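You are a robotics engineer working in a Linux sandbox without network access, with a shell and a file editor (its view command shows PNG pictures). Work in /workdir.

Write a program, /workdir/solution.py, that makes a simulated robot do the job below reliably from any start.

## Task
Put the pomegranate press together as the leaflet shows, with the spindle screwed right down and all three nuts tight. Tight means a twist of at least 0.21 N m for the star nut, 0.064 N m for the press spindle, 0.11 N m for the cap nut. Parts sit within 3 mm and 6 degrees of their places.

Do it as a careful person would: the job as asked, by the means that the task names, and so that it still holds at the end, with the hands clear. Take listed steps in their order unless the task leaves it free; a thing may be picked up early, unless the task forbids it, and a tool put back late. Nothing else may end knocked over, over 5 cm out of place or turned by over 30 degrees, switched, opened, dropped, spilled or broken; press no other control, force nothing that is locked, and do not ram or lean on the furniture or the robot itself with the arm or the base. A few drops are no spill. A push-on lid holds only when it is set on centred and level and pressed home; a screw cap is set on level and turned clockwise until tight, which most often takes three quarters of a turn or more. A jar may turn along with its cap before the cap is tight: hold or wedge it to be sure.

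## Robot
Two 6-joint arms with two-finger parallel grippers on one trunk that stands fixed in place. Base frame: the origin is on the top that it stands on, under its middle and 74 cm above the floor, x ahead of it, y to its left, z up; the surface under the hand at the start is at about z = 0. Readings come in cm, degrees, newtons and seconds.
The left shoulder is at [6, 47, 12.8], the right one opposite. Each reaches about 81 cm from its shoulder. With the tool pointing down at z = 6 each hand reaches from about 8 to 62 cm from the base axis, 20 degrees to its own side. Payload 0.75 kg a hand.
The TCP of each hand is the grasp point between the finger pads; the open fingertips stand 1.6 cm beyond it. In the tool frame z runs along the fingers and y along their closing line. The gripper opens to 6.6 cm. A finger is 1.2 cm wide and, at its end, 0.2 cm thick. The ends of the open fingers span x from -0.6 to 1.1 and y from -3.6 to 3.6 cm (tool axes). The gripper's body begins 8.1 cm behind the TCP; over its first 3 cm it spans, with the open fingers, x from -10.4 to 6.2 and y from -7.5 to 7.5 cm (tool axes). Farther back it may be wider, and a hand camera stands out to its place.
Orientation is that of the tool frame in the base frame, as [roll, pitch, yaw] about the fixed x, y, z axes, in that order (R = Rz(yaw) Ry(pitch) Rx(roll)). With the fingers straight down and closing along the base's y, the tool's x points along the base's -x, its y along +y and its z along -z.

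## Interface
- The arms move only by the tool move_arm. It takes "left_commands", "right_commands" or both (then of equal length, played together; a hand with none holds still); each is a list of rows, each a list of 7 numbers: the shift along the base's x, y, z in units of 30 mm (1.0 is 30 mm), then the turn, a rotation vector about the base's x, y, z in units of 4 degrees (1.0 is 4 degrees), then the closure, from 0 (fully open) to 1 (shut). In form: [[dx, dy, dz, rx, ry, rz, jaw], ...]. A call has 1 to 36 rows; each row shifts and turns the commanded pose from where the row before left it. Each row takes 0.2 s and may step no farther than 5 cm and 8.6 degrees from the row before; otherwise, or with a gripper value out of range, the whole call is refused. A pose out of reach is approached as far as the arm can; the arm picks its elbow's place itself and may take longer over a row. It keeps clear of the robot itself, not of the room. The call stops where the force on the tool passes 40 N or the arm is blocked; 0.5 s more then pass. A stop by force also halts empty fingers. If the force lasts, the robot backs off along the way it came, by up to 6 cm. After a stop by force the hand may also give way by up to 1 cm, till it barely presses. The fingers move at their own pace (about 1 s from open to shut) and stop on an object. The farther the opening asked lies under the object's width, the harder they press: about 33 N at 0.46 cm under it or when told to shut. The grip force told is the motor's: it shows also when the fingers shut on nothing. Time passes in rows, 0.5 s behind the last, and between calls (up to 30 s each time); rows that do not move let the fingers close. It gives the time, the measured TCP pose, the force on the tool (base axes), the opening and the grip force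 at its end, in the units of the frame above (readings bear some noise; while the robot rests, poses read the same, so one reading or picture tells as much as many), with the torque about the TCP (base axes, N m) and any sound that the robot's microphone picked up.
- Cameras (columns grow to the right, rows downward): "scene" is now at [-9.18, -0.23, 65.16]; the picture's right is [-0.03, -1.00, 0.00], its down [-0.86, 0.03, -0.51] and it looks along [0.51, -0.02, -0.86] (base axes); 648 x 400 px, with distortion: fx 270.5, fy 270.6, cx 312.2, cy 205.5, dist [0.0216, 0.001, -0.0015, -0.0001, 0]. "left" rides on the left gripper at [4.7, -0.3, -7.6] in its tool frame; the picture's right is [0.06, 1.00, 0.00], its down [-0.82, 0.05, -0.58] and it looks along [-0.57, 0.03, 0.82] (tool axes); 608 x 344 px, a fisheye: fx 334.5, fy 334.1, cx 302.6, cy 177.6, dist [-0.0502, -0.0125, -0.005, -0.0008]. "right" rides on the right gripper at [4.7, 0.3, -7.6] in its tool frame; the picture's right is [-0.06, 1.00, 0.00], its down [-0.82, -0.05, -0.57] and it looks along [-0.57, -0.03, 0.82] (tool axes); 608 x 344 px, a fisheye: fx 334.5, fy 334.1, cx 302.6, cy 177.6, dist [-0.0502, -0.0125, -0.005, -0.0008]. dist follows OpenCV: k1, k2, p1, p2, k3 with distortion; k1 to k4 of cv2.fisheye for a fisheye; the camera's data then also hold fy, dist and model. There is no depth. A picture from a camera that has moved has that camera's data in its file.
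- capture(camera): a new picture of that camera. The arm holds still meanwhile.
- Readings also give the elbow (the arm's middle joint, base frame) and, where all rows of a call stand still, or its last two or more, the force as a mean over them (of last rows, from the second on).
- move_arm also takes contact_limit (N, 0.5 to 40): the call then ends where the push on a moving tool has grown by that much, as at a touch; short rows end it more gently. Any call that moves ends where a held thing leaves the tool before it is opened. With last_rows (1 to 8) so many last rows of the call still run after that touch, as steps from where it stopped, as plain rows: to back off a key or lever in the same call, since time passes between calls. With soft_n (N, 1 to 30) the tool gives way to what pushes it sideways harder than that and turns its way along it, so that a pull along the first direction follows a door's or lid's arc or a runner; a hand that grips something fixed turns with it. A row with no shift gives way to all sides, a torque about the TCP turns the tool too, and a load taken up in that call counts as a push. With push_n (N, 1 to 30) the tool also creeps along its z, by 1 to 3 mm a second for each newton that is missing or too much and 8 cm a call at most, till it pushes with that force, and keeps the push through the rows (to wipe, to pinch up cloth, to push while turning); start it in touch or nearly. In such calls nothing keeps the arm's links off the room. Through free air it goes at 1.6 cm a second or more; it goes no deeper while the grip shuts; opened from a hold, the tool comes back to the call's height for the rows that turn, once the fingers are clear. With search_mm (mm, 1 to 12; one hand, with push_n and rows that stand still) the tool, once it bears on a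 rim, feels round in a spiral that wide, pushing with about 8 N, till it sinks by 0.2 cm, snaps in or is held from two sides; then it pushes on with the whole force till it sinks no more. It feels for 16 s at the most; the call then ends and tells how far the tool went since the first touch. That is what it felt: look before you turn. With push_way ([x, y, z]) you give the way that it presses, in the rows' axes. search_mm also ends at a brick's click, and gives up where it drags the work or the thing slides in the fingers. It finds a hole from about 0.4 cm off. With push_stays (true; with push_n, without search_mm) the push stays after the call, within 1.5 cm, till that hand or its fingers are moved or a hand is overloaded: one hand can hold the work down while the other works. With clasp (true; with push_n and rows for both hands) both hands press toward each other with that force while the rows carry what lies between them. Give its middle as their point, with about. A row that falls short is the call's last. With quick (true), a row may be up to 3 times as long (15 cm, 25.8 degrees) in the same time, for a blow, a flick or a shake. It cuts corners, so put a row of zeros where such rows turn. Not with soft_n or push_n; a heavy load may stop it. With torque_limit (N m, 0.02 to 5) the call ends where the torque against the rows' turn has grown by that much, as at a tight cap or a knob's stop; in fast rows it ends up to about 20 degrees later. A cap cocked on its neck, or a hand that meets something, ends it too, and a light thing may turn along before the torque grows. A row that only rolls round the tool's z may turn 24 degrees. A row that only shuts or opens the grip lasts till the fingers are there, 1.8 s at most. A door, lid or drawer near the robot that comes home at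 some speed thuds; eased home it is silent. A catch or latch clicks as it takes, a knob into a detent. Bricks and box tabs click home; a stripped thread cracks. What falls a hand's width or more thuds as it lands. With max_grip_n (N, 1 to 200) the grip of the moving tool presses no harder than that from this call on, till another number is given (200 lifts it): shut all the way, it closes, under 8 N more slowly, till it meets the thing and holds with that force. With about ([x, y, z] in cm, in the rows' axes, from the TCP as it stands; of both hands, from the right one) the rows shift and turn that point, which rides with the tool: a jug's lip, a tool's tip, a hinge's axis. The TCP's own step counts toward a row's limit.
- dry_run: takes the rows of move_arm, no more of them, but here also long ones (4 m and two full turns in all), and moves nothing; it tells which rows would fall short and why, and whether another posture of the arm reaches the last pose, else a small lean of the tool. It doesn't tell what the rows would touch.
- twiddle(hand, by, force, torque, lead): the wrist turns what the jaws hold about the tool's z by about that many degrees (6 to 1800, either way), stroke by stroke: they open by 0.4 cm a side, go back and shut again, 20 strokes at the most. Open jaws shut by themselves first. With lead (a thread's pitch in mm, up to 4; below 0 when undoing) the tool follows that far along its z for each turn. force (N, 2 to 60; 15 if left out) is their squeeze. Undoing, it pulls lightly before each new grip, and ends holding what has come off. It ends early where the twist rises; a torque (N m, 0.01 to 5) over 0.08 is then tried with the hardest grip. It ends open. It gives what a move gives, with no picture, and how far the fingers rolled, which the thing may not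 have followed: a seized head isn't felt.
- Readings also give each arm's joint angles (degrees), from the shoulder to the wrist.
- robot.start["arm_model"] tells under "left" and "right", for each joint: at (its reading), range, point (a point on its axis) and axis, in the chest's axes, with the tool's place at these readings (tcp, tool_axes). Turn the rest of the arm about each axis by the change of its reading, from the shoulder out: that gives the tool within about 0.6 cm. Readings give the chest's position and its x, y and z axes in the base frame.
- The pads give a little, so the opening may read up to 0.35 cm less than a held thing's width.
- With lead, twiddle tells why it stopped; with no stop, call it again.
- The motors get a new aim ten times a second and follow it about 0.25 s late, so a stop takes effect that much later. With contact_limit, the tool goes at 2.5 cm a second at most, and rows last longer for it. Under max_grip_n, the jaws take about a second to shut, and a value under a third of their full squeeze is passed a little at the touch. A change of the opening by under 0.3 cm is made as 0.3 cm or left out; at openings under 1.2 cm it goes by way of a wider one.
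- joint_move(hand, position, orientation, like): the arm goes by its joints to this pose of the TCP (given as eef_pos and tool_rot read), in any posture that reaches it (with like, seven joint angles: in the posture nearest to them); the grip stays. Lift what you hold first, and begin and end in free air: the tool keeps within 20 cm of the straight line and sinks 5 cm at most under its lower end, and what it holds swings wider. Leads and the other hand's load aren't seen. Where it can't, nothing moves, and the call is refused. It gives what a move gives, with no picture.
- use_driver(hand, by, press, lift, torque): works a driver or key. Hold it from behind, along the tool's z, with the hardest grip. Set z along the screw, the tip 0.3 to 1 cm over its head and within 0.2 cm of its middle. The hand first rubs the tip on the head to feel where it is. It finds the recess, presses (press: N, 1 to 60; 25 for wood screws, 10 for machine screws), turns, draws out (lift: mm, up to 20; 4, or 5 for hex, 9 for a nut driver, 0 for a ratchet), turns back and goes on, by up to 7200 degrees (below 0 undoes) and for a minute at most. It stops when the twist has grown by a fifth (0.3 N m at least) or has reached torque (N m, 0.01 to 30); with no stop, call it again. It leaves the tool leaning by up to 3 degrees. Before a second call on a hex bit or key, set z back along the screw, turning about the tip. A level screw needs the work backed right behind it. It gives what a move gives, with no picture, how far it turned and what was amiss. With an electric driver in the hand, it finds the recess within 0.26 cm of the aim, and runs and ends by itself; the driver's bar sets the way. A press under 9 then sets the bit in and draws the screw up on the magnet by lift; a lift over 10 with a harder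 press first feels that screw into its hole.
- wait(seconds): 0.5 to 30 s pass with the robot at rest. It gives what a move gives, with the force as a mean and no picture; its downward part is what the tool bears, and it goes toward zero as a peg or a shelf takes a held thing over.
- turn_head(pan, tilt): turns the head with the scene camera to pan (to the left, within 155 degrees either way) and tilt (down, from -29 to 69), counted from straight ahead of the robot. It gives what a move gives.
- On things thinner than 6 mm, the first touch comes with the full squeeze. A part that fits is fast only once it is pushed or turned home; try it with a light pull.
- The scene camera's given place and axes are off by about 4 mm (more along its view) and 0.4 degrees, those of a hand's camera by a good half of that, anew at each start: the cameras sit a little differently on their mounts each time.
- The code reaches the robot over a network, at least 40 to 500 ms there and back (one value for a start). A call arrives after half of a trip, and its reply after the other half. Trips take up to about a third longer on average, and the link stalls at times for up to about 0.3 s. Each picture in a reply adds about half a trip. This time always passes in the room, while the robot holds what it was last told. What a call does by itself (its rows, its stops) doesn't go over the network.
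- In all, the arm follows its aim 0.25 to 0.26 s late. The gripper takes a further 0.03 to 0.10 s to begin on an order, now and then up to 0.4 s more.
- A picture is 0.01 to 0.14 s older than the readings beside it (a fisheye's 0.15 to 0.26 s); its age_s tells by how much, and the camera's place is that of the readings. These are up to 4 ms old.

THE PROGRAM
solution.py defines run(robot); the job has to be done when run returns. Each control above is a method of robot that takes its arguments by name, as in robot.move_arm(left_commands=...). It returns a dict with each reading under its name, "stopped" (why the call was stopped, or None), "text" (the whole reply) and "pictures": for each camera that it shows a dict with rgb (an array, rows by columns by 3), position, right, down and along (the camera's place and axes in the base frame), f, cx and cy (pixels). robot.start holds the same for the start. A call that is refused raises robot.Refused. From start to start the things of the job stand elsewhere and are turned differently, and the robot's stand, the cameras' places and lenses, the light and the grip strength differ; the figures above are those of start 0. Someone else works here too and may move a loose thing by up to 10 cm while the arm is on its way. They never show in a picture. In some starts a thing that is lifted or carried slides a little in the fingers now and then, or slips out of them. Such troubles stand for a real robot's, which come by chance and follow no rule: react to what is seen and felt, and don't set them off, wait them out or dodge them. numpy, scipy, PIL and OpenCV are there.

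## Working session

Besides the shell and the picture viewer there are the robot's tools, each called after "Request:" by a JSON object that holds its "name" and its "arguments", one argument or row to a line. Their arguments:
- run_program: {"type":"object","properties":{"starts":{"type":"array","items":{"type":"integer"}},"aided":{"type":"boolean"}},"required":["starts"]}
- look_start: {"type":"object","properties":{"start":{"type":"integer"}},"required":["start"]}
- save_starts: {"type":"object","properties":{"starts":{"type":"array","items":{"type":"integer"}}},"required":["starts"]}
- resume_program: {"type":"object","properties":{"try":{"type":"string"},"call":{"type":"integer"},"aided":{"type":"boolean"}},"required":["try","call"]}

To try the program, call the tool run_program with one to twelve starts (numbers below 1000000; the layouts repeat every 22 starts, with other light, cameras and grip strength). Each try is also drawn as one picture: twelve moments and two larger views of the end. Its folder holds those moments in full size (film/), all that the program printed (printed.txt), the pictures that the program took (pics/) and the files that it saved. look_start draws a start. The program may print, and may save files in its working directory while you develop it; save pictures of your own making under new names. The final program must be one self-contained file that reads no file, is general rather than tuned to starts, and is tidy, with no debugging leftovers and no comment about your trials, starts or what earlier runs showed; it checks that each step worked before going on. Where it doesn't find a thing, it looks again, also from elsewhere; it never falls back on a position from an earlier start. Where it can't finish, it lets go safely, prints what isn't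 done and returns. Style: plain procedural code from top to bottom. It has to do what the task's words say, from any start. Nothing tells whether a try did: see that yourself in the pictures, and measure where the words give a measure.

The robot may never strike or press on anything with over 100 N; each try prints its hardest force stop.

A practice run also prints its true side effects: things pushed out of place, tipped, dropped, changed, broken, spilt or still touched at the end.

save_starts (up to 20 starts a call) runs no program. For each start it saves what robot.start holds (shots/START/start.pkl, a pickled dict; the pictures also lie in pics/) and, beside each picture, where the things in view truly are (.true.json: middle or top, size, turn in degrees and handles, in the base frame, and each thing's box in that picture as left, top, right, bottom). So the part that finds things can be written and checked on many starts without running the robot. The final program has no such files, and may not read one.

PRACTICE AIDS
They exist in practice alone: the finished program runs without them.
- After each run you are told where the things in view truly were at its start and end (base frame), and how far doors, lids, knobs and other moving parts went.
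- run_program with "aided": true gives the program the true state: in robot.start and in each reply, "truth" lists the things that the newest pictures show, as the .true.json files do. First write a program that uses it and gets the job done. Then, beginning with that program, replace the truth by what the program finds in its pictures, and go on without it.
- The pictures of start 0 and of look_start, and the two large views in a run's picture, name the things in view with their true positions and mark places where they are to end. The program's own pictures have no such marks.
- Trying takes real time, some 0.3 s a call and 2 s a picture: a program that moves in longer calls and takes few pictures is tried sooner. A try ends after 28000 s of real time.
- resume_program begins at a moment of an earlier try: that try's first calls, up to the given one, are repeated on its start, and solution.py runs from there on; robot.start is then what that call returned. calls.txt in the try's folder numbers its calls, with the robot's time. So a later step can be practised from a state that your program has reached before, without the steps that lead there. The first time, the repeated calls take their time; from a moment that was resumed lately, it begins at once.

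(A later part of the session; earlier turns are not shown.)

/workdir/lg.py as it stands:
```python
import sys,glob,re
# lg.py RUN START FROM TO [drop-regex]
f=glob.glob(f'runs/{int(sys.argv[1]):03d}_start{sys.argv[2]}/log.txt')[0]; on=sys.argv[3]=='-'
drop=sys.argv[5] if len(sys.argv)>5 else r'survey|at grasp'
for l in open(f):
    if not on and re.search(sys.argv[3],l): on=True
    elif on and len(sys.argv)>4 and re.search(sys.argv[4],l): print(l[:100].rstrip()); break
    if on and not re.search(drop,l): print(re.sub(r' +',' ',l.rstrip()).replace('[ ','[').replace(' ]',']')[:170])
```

```bash
cd /workdir; python lg.py 21 76 '== washer 2' '== star 1' 'survey|at grasp|look|line up|est-true'; python lg.py 21 76 '== star 2' 'xxx' 'survey|at grasp|look' | sed 's/| true/|/; s/base .*//' | cut -c1-135
```

```text
== washer 2 call 442 shot 94 t=1034.0
 grasp 2.92
 gap 3.0 17.5
 wiggled -0.4
 wiggled -0.41
 first stroke -0.65 0.04621594993818704 [0.8, -1.1, 9.5]
 regrip 0.43 [0.13 -0.01 0.93] | true [-6.82 0. 18.4] tilt 0 yaw -38 base [24.2 -8.3 -68.]
 stroke 149 2.98 0.07037050922955639 [3.0, 9.3, 0.1] None
 regrip 0.42 [0.15 0.02 0.84] | true [-6.82 0. 18.3] tilt 0 yaw 27 base [24.2 -8.3 -68.]
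 stroke 149 2.94 0.024555670321420843 [-1.7, -0.7, -1.6] None
 regrip 0.43 [0.16 0.02 0.73] | true [-6.78 0.06 18.2] tilt 0 yaw 93 base [23.9 -8.3 -66.]
 stroke 149 2.94 0.06018239724038473 [2.5, 9.0, 0.3] None
 regrip 0.44 [0.17 -0. 0.63] | true [-6.78 0.06 18.1] tilt 0 yaw 154 base [23.9 -8.3 -66.]
 stroke 149 2.94 0.04005421202376222 [3.3, 9.9, -0.5] None
 regrip 0.43 [0.16 -0. 0.51] | true [-6.78 0.06 18.] tilt 0 yaw -146 base [23.9 -8.3 -66.]
 stroke 149 2.94 0.03260648699036016 [-1.3, -0.2, -0.4] None
 regrip 0.43 [0.24 0.06 0.41] | true [-6.78 0.06 17.9] tilt 0 yaw -86 base [23.9 -8.3 -66.]
 stroke 149 2.94 0.04032046579620479 [2.0, 6.0, 0.0] None
 regrip 0.46 [0.19 0.06 0.32] | true [-6.78 0.06 17.8] tilt 0 yaw -26 base [23.9 -8.3 -66.]
 stroke -43 2.94 -0.17075196164822967 [0.1, 4.9, 4.5] stopped in row 6 (right hand): the torque grew by the amount asked; the commanded pose is now the measured one
 tighten [[-42.9 -40.2 -37.4 -34.3]
 [0.23 0.24 0.31 0.36]] [2.9, 7.0, 6.6] None
 seated 0.4 [0.09 -0.06 0.36] 0.2 | true [-6.78 0.06 17.7] tilt 0 yaw -141 base [23.9 -8.3 -66.]
== star 1 call 548 shot 107 t=1235.0
== star 2 call 654 shot 120 t=1432.4
 grasp 2.98
 gap 2.5 25.4
 line up 0.21 0.26 [0.05 0.05 0.65 0.13 0.21 1.49]
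 est-true (mid) [0.22 -0.08 0.09] tilt 0.8 0.0 yaw
 wiggled -0.77
 wiggled -1.3
 first stroke -1.56 0.014116537815045476 [-1.4, -5.3, -4.8]
 regrip 0.24 [0.06 0.08 1.61] | [-0.13 0.05 14.8] tilt 0 yaw -27 
 stroke 150 2.5 0.058832095920260605 [1.9, 2.3, 0.3] None
 regrip 0.17 [0.06 0.08 1.46] | [-0.03 0.02 14.6] tilt 0 yaw 31 
 stroke 149 2.5 0.02022187880083598 [3.1, 2.2, 3.5] None
 regrip 0.22 [0.06 0.05 1.11] | [-0.03 0.02 14.5] tilt 0 yaw 91 
 stroke 150 2.5 0.04047947216541883 [1.9, 3.7, 6.5] None
 regrip 0.23 [0.08 0.02 0.95] | [-0.03 0.02 14.4] tilt 0 yaw 150 
 stroke 149 2.5 0.06807735971643501 [1.5, 0.9, 0.0] None
 regrip 0.22 [0.09 0.01 0.81] | [-0.03 0.02 14.2] tilt 0 yaw -149 
 stroke 149 2.5 0.04151366439654517 [1.2, 1.1, 0.7] None
 regrip 0.23 [0.13 0.01 0.6] | [-0.03 0.02 14.1] tilt 0 yaw -90 
 stroke 149 2.5 0.02007605935780559 [2.0, 3.3, 6.7] None
 regrip 0.27 [0.09 0.02 0.53] | [-0.03 0.02 13.9] tilt 0 yaw -29 
 stroke 150 2.5 0.009360650387848467 [0.5, 0.0, 1.3] None
 regrip 0.19 [0.11 0. 0.38] | [-0.03 0.02 13.8] tilt 0 yaw 31 
 stroke -100 2.5 -0.11988092874535994 [1.7, 2.2, 0.7] stopped in row 7 (right hand): the torque grew by the amount asked; the commanded
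 tighten [[-98.3]
 [0.16]] [-0.4, -1.3, 17.1] None
 seated 0.28 [0.08 -0.02 0.2] 1.1 | [-0.03 0.02 13.8] tilt 0 yaw -21 
== spindle call 779 shot 134 t=1721.9
 grasp 3.0
 gap 5.54 18.2
 line up 0.34 0.38 [0.29 -0. 1.23 0.25 0.39 -0.24]
 est-true (mid) [0.44 0.06 0.33] tilt 0.3 0.0 yaw
 down 1.7 0.13 2.52 [0.09 -0.14] [-1.7, 0.6, 10.1]
 down 1.7 0.22 1.69 [-0.25 0.16] [-2.6, -8.7, -1.7]
 down 1.05 0 1.66 [-0.26 0.19] [6.1, 8.6, 8.7]
 down 1.05 0.22 1.56 [-0.28 0.11] [1.1, -1.6, 9.9]
 down 1.05 0.35 1.47 [-0.27 0.1] [0.7, -2.9, 10.2]
 keying 1.43 0.2 -0.01
 keying 1.4 0.2 0.05
 keying 1.37 0.2 0.04
 keying 1.36 0.1 0.0
 keying 1.3 0.1 0.01
 keying 1.04 -0.2 0.07
 keying 0.96 -1.7 0.46
 keying 0.83 -1.3 0.37
 down -0.3 0.0 0.77 [-0.22 0.02] [6.6, 8.6, 9.3]
 down -0.3 0.22 0.17 [-0.24 -0.01] [-0.2, -3.2, 10.5]
 seated 0.3 [-0.03 -0.04 0.34] 1.4 | [-0.13 0.05 19.8] tilt 0 yaw -31 
== grip call 820 shot 140 t=1872.4
 grasp 2.8
 gap 2.06 26.4
 line up 0.38 0.28 [0.06 -0. 1.18 -0.07 0.23 -0.]
 est-true (mid) [0.09 0.01 0.08] tilt 0.9 1.0 yaw
 wiggled -0.2
 wiggled -0.37
 first stroke -0.59 0.014979806075595913 [1.3, 1.1, 10.0]
 regrip 0.26 [-0.14 -0.11 1.14] | [-0.13 0.05 21.5] tilt 0 yaw 7 
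 stroke 150 2.08 0.058988028311424426 [3.6, 5.8, -7.1] None
 regrip 0.26 [-0.11 -0.1 1.05] | [-0.03 0.02 21.4] tilt 0 yaw 58 
 stroke 150 2.12 0.05811663683341942 [4.0, 7.1, -2.2] None
 regrip 0.25 [0.16 -0.02 1.07] | [-0.03 0.02 21.4] tilt 0 yaw 109 
 stroke 149 2.06 0.05922659052213394 [2.7, 6.8, -6.2] None
 regrip 0.26 [0.21 -0.01 0.87] | [-0.03 0.02 21.3] tilt 0 yaw -177 
 stroke 149 2.08 0.04053269300665256 [4.9, 10.6, 0.0] None
 regrip 0.26 [-0.02 0.01 0.57] | [-0.03 0.02 21.2] tilt 0 yaw -120 
 stroke 150 2.1 -0.024095146697181463 [4.2, 4.9, -4.8] None
 regrip 0.25 [-0.02 0.03 0.52] | [-0.03 0.02 21.1] tilt 0 yaw -45 
 stroke 149 2.02 0.0005952868140016902 [5.8, 6.8, -6.6] None
 regrip 0.24 [0.11 -0.07 0.69] | [-0.03 0.02 21.] tilt 0 yaw 8 
 stroke -32 2.08 -0.12038825905248042 [-1.8, -4.3, 0.4] stopped in row 7 (right hand): the torque grew by the amount asked; the command
 tighten [[-30.3 -27.6 -24.7 -21.2 -18. -15. -12.7 -9.7 -6.5 -3.9]
 [0.12 0.16 0.2 0.11 0.04 0.03 0.11 0.18 0.15 0.28]] [-3.9, -8.2, 2.6] None
 seated 0.36 [0.03 -0.08 0.34] 0.5 | [-0.09 0.15 21.] tilt 0 yaw -65 
== cap call 928 shot 153 t=2067.0
The press is put together.
```

```bash
cd /workdir && ls && wc -l src/*.py && cat src/a_geo.py src/b_solid.py src/c_arm.py
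```

```text
both.sh
build.py
dv.py
e1.py
e2.py
e3.py
e4.py
ed.py
fits
fm.py
ghost.py
lg.py
mont.py
mt.py
old
pics
plot.py
rp.py
runs
shots
solution.py
src
stack.py
start0
t1.py
t2.py
t3.py
t4.py
t5.py
t6.py
t7.py
t_base.py
t_err.py
t_err2.py
t_fing.py
t_lag.py
t_p1.py
t_p2.py
t_parts.py
t_plan.py
top.py
tr.py
v
   148 src/a_geo.py
   119 src/b_solid.py
    66 src/c_arm.py
   149 src/d_fit.py
   165 src/e_parts.py
   158 src/f_room.py
   198 src/g_move.py
   161 src/h_look.py
   297 src/i_find.py
   179 src/j_take.py
   252 src/k_put.py
   125 src/l_move.py
   156 src/m_run.py
    89 src/x_bot.py
    93 src/x_cal.py
    12 src/x_cam.py
    46 src/x_dev.py
    33 src/x_kin.py
    92 src/x_tail.py
    33 src/x_view.py
  2571 total
import itertools
from types import SimpleNamespace as Record

import cv2
import numpy as np
from scipy.ndimage import binary_fill_holes, maximum_filter
from scipy.optimize import least_squares, linear_sum_assignment
from scipy.spatial import ConvexHull
from scipy.spatial.transform import Rotation

# ---------------------------------------------------------------- poses (cm, degrees, 4 x 4 matrices)

UP = np.array([0.0, 0.0, 1.0])


def norm(v):
    return np.linalg.norm(v, axis=-1)


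def unit(v):
    v = np.asarray(v, float)
    return v / np.maximum(norm(v), 1e-9)[..., None]


def rot(vector):
    return Rotation.from_rotvec(vector, degrees=True).as_matrix()


def rotvec(R):
    return Rotation.from_matrix(R[:3, :3]).as_rotvec(degrees=True)


def pose(p=(0, 0, 0), R=None):
    T = np.eye(4)
    T[:3, 3] = p
    if R is not None:
        T[:3, :3] = R
    return T


def spin(degrees):
    c, s = np.cos(np.radians(degrees)), np.sin(np.radians(degrees))
    return np.array([[c, -s, 0, 0], [s, c, 0, 0], [0, 0, 1, 0], [0, 0, 0, 1.0]])


def flat(x, y, z=0.0, yaw=0.0):
    return pose((x, y, z)) @ spin(yaw)


def inv(T):
    return pose(-T[:3, :3].T @ T[:3, 3], T[:3, :3].T)


def apply(T, points):
    return np.asarray(points, float) @ T[:3, :3].T + T[:3, 3]


def shifted(T, by):
    return pose(T[:3, 3] + by, T[:3, :3])


def raised(T, height):
    return shifted(T, UP * height)


def as_six(T):
    return np.r_[T[:3, 3], rotvec(T)]


def from_six(six):
    return pose(six[:3], rot(six[3:]))


def bearing(v):
    return float(np.degrees(np.arctan2(v[1], v[0])))


def yaw_of(T):
    return bearing(T[:3, 0])


def tilt_of(T):
    return float(np.degrees(np.arccos(np.clip(T[2, 2], -1, 1))))


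def wrap(degrees, period=360.0):
    return (degrees + period / 2) % period - period / 2


def circle(radius, count, at=(0, 0)):
    a = np.arange(count) * 2 * np.pi / count
    return np.c_[np.cos(a), np.sin(a)] * np.reshape(radius, (-1, 1)) + at


# ---------------------------------------------------------------- cameras


def lens_of(picture):
    return Record(f=np.array([picture["f"], picture.get("fy", picture["f"])]),
                  c=np.array([picture["cx"], picture["cy"]]), dist=np.asarray(picture["dist"], float),
                  fisheye=picture["model"] == "fisheye", size=np.array(picture["rgb"].shape[1::-1]))


def camera_pose(picture):
    axes = np.array([picture["right"], picture["down"], picture["along"]], float).T
    return pose(picture["position"], Rotation.from_matrix(axes).as_matrix())


def project(lens, points):
    """Pixels of points given in the camera's own axes."""
    x, y, z = points[..., 0], points[..., 1], points[..., 2]
    k = lens.dist
    if lens.fisheye:
        r = np.maximum(np.hypot(x, y), 1e-9)
        a = np.minimum(np.arctan2(r, z), 1.35)
        a2 = a * a
        s = a * (1 + a2 * (k[0] + a2 * (k[1] + a2 * (k[2] + a2 * k[3])))) / r
        return np.stack([x * s, y * s], -1) * lens.f + lens.c
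    z = np.maximum(z, 1e-3)
    x, y = np.clip(x / z, -3, 3), np.clip(y / z, -3, 3)
    r2 = x * x + y * y
    s = 1 + r2 * (k[0] + r2 * (k[1] + r2 * k[4]))
    return np.stack([x * s + 2 * k[2] * x * y + k[3] * (r2 + 2 * x * x),
                     y * s + k[2] * (r2 + 2 * y * y) + 2 * k[3] * x * y], -1) * lens.f + lens.c


def pixel_rays(lens, pixels):
    """Unit rays through pixels, in the camera's own axes."""
    K = np.array([[lens.f[0], 0, lens.c[0]], [0, lens.f[1], lens.c[1]], [0, 0, 1]])
    pixels = np.asarray(pixels, float).reshape(-1, 1, 2)
    undistort = cv2.fisheye.undistortPoints if lens.fisheye else cv2.undistortPoints
    xy = undistort(pixels, K, lens.dist).reshape(-1, 2)
    return unit(np.c_[xy, np.ones(len(xy))])


def in_picture(lens, pixels, margin=3):
    inside = np.all((pixels > margin) & (pixels < lens.size - 1 - margin), axis=-1)
    if lens.fisheye:
        inside &= norm(pixels - lens.c) < 0.94 * lens.f[0]
    return inside


def sample(image, pixels):
    flat_pixels = pixels.reshape(-1, 2).astype(np.float32)
    count = len(flat_pixels)
    grid = np.resize(flat_pixels, (count // 1024 + 1, 1024, 2))
    values = cv2.remap(image, grid, None, cv2.INTER_LINEAR, borderMode=cv2.BORDER_REPLICATE)
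    return values.reshape((-1,) + image.shape[2:])[:count].reshape(pixels.shape[:-1] + image.shape[2:])
from a_geo import *
# ---------------------------------------------------------------- shapes: edges to look for and solids that hide them


def new_shape():
    return Record(points=np.zeros((0, 3)), tangents=np.zeros((0, 3)), curves=np.zeros(0, int),
                  sides=[], skins=np.zeros((0, 6)), hulls=[], corners=np.zeros((0, 3)))


def add_curve(shape, points, tangents):
    shape.curves = np.r_[shape.curves, np.full(len(points), shape.curves.max(initial=-1) + 1)]
    shape.points = np.r_[shape.points, points]
    shape.tangents = np.r_[shape.tangents, unit(tangents)]


def add_ring(shape, radius, z, at=(0, 0), count=48):
    xy = circle(1.0, count)
    add_curve(shape, np.c_[xy * radius + at, np.full(count, z)], np.c_[-xy[:, 1], xy[:, 0], np.zeros(count)])


def add_line(shape, a, b, count=8):
    a, b = np.asarray(a, float), np.asarray(b, float)
    t = (np.arange(count)[:, None] + 1) / (count + 1)
    add_curve(shape, a + (b - a) * t, np.tile(b - a, (count, 1)))


def add_loop(shape, outline, z):
    along = np.roll(outline, -1, 0) - np.roll(outline, 1, 0)
    add_curve(shape, np.c_[outline, np.full(len(outline), z)], np.c_[along, np.zeros(len(outline))])


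def add_side(shape, r0, z0, r1, z1, at=(0, 0), count=8):
    """A round wall, which shows as two outlines that depend on where it is seen from."""
    shape.sides.append((at[0], at[1], r0, z0, r1, z1, count))


def add_lathe(shape, profile, at=(0, 0)):
    skins = [(at[0], at[1], *a, *b) for a, b in zip(profile, profile[1:])]
    shape.skins = np.r_[shape.skins, skins]
    shape.corners = np.vstack([shape.corners] + [np.c_[circle(r, 12, at), np.full(12, z)] for r, z in profile])


def add_hull(shape, corners):
    corners = np.asarray(corners, float)
    shape.hulls.append(np.unique(ConvexHull(corners).equations.round(5), axis=0))
    shape.corners = np.r_[shape.corners, corners]


def box(x, y, z):
    return np.array([(a, b, c) for a in x for b in y for c in z], float)


def add_block(shape, x, y, z, counts=(8, 8), foot=False):
    """A box with the edges of its top, and of its foot if asked."""
    add_hull(shape, box(x, y, z))
    for height in z[::-1] if foot else z[1:]:
        for k in (0, 1):
            if counts[0]:
                add_line(shape, (x[0], y[k], height), (x[1], y[k], height), counts[0])
            if counts[1]:
                add_line(shape, (x[k], y[0], height), (x[k], y[1], height), counts[1])


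def edges_seen_from(shape, eye):
    """Points, tangents and curve numbers of the shape's edges and outlines, in its own axes."""
    points, tangents, curves = [shape.points], [shape.tangents], [shape.curves]
    for k, (cx, cy, r0, z0, r1, z1, count) in enumerate(shape.sides):
        away = eye[:2] - (cx, cy)
        reach = r0 + (r1 - r0) * (eye[2] - z0) / (z1 - z0)
        ratio = reach / max(norm(away), 1e-6)
        half = np.arccos(np.clip(ratio, -1, 1))
        t = (np.arange(count)[:, None] + 0.5) / count
        for sign in (-1, 1):
            a = np.arctan2(away[1], away[0]) + sign * half
            low = np.array([cx + r0 * np.cos(a), cy + r0 * np.sin(a), z0])
            high = np.array([cx + r1 * np.cos(a), cy + r1 * np.sin(a), z1])
            points.append(low + (high - low) * t)
            tangents.append(np.tile(unit(high - low) * (abs(ratio) < 0.9), (count, 1)))
            curves.append(np.full(count, 100 + 2 * k + (sign > 0)))
    return np.vstack(points), np.vstack(tangents), np.concatenate(curves)


def first_hit(shape, eye, rays):
    """How far along each ray (in lengths of that ray) the shape is first met; inf where it is missed."""
    hit = np.full(len(rays), np.inf)
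    if not len(shape.corners):
        return hit
    middle = (shape.corners.max(0) + shape.corners.min(0)) / 2
    near = norm(np.cross(unit(rays), middle - eye)) < norm(shape.corners - middle).max() + 0.1
    d = rays[near]
    if not len(d):
        return hit
    best = np.full(len(d), np.inf)
    with np.errstate(divide="ignore", invalid="ignore"):
        if len(shape.skins):
            cx, cy, r0, z0, r1, z1 = shape.skins.T
            level = np.abs(z1 - z0) < 1e-4
            ox, oy, dx, dy, dz = eye[0] - cx, eye[1] - cy, d[:, :1], d[:, 1:2], d[:, 2:]
            t = (z0 - eye[2]) / dz
            r = np.hypot(ox + t * dx, oy + t * dy)
            met = level & (t > 0) & ((r - r0) * (r - r1) <= 0)
            best = np.where(met, t, np.inf).min(1)
            slope = np.where(level, 0, (r1 - r0) / (z1 - z0))
            re = r0 + slope * (eye[2] - z0)
            a = dx * dx + dy * dy - (slope * dz) ** 2
            b = ox * dx + oy * dy - re * slope * dz
            root = np.sqrt(b * b - a * (ox * ox + oy * oy - re * re))
            for t in ((-b - root) / a, (-b + root) / a):
                z = eye[2] + t * dz
                met = ~level & (t > 0) & ((z - z0) * (z - z1) <= 0)
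                best = np.minimum(best, np.where(met, t, np.inf).min(1))
        for planes in shape.hulls:
            rate = d @ planes[:, :3].T
            t = -(planes[:, :3] @ eye + planes[:, 3]) / rate
            enter = np.where(rate < 0, t, -np.inf).max(1)
            leave = np.where(rate >= 0, t, np.inf).min(1)
            best = np.minimum(best, np.where((enter < leave) & (enter > 0), enter, np.inf))
    hit[near] = best
    return hit
from a_geo import *
# ---------------------------------------------------------------- arm geometry

UPPER_ARM, FOREARM, WRIST_TO_TCP, CRANK = 30.594, 30.0, 19.97, 11.25
SHOULDER = {"left": np.array([6.0, 47.0, 12.8]), "right": np.array([6.0, -47.0, 12.8])}
JOINT_LOW = np.array([-165.0, -98, 5, -120, 6, -170])
JOINT_HIGH = np.array([165.0, 66, 172, 120, 123.5, 170])
JOINT_MIDDLE = np.array([0.0, 0, 90, 0, 85, 0])


def nod(degrees):
    c, s = np.cos(np.radians(degrees)), np.sin(np.radians(degrees))
    return np.array([[c, 0, s, 0], [0, 1, 0, 0], [-s, 0, c, 0], [0, 0, 0, 1.0]])


def arm_links(side, q):
    """Frames of the upper arm, the forearm and the tool."""
    upper = pose(SHOULDER[side]) @ spin(q[0]) @ nod(q[1] + CRANK)
    fore = upper @ pose(UP * UPPER_ARM) @ nod(q[2] - CRANK)
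    return upper, fore, fore @ pose(UP * FOREARM) @ spin(q[3]) @ nod(q[4]) @ spin(q[5]) @ pose(UP * WRIST_TO_TCP)


def forward(side, q):
    return arm_links(side, q)[2]


def inverse(side, T):
    """Joint angles with the elbow up, or None where the wrist does not reach."""
    wrist = T[:3, 3] - T[:3, 2] * WRIST_TO_TCP - SHOULDER[side]
    cosine = (wrist @ wrist - UPPER_ARM ** 2 - FOREARM ** 2) / (2 * UPPER_ARM * FOREARM)
    if abs(cosine) > 1:
        return None
    bend = np.arccos(cosine)
    rise = np.arctan2(norm(wrist[:2]), wrist[2]) - np.arctan2(FOREARM * np.sin(bend), UPPER_ARM + FOREARM * cosine)
    waist, rise, bend = bearing(wrist), np.degrees(rise), np.degrees(bend)
    M = (spin(waist) @ nod(rise + bend)).T @ T
    return np.array([waist, rise - CRANK, bend + CRANK, bearing(M[:2, 2]), tilt_of(M), bearing((-M[2, 0], M[2, 1]))])


def within_limits(q, margin=0.0):
    return q is not None and bool(np.all(q > JOINT_LOW + margin) and np.all(q < JOINT_HIGH - margin))


def true_pose(arm, q):
    """Where the tool really is at these motor angles."""
    return forward(arm.side, q + arm.errors[:6] + arm.errors[6:] * (q - JOINT_MIDDLE) / 100)


def hand_pose(arm):
    return true_pose(arm, arm.q)


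def motor_angles(arm, T):
    q = inverse(arm.side, T)
    if q is None:
        return None
    return JOINT_MIDDLE + (q - arm.errors[:6] - JOINT_MIDDLE) / (1 + arm.errors[6:] / 100)


def tool_pose(point, azimuth, lean=0.0):
    """Fingers down, camera facing the azimuth; a lean swings the fingertips that way."""
    return flat(*point, azimuth) @ nod(180 - lean)


def read_pose(reply, side):
    return pose(reply[side + "_eef_pos"], Rotation.from_euler("xyz", reply[side + "_tool_rot"], degrees=True).as_matrix())
```

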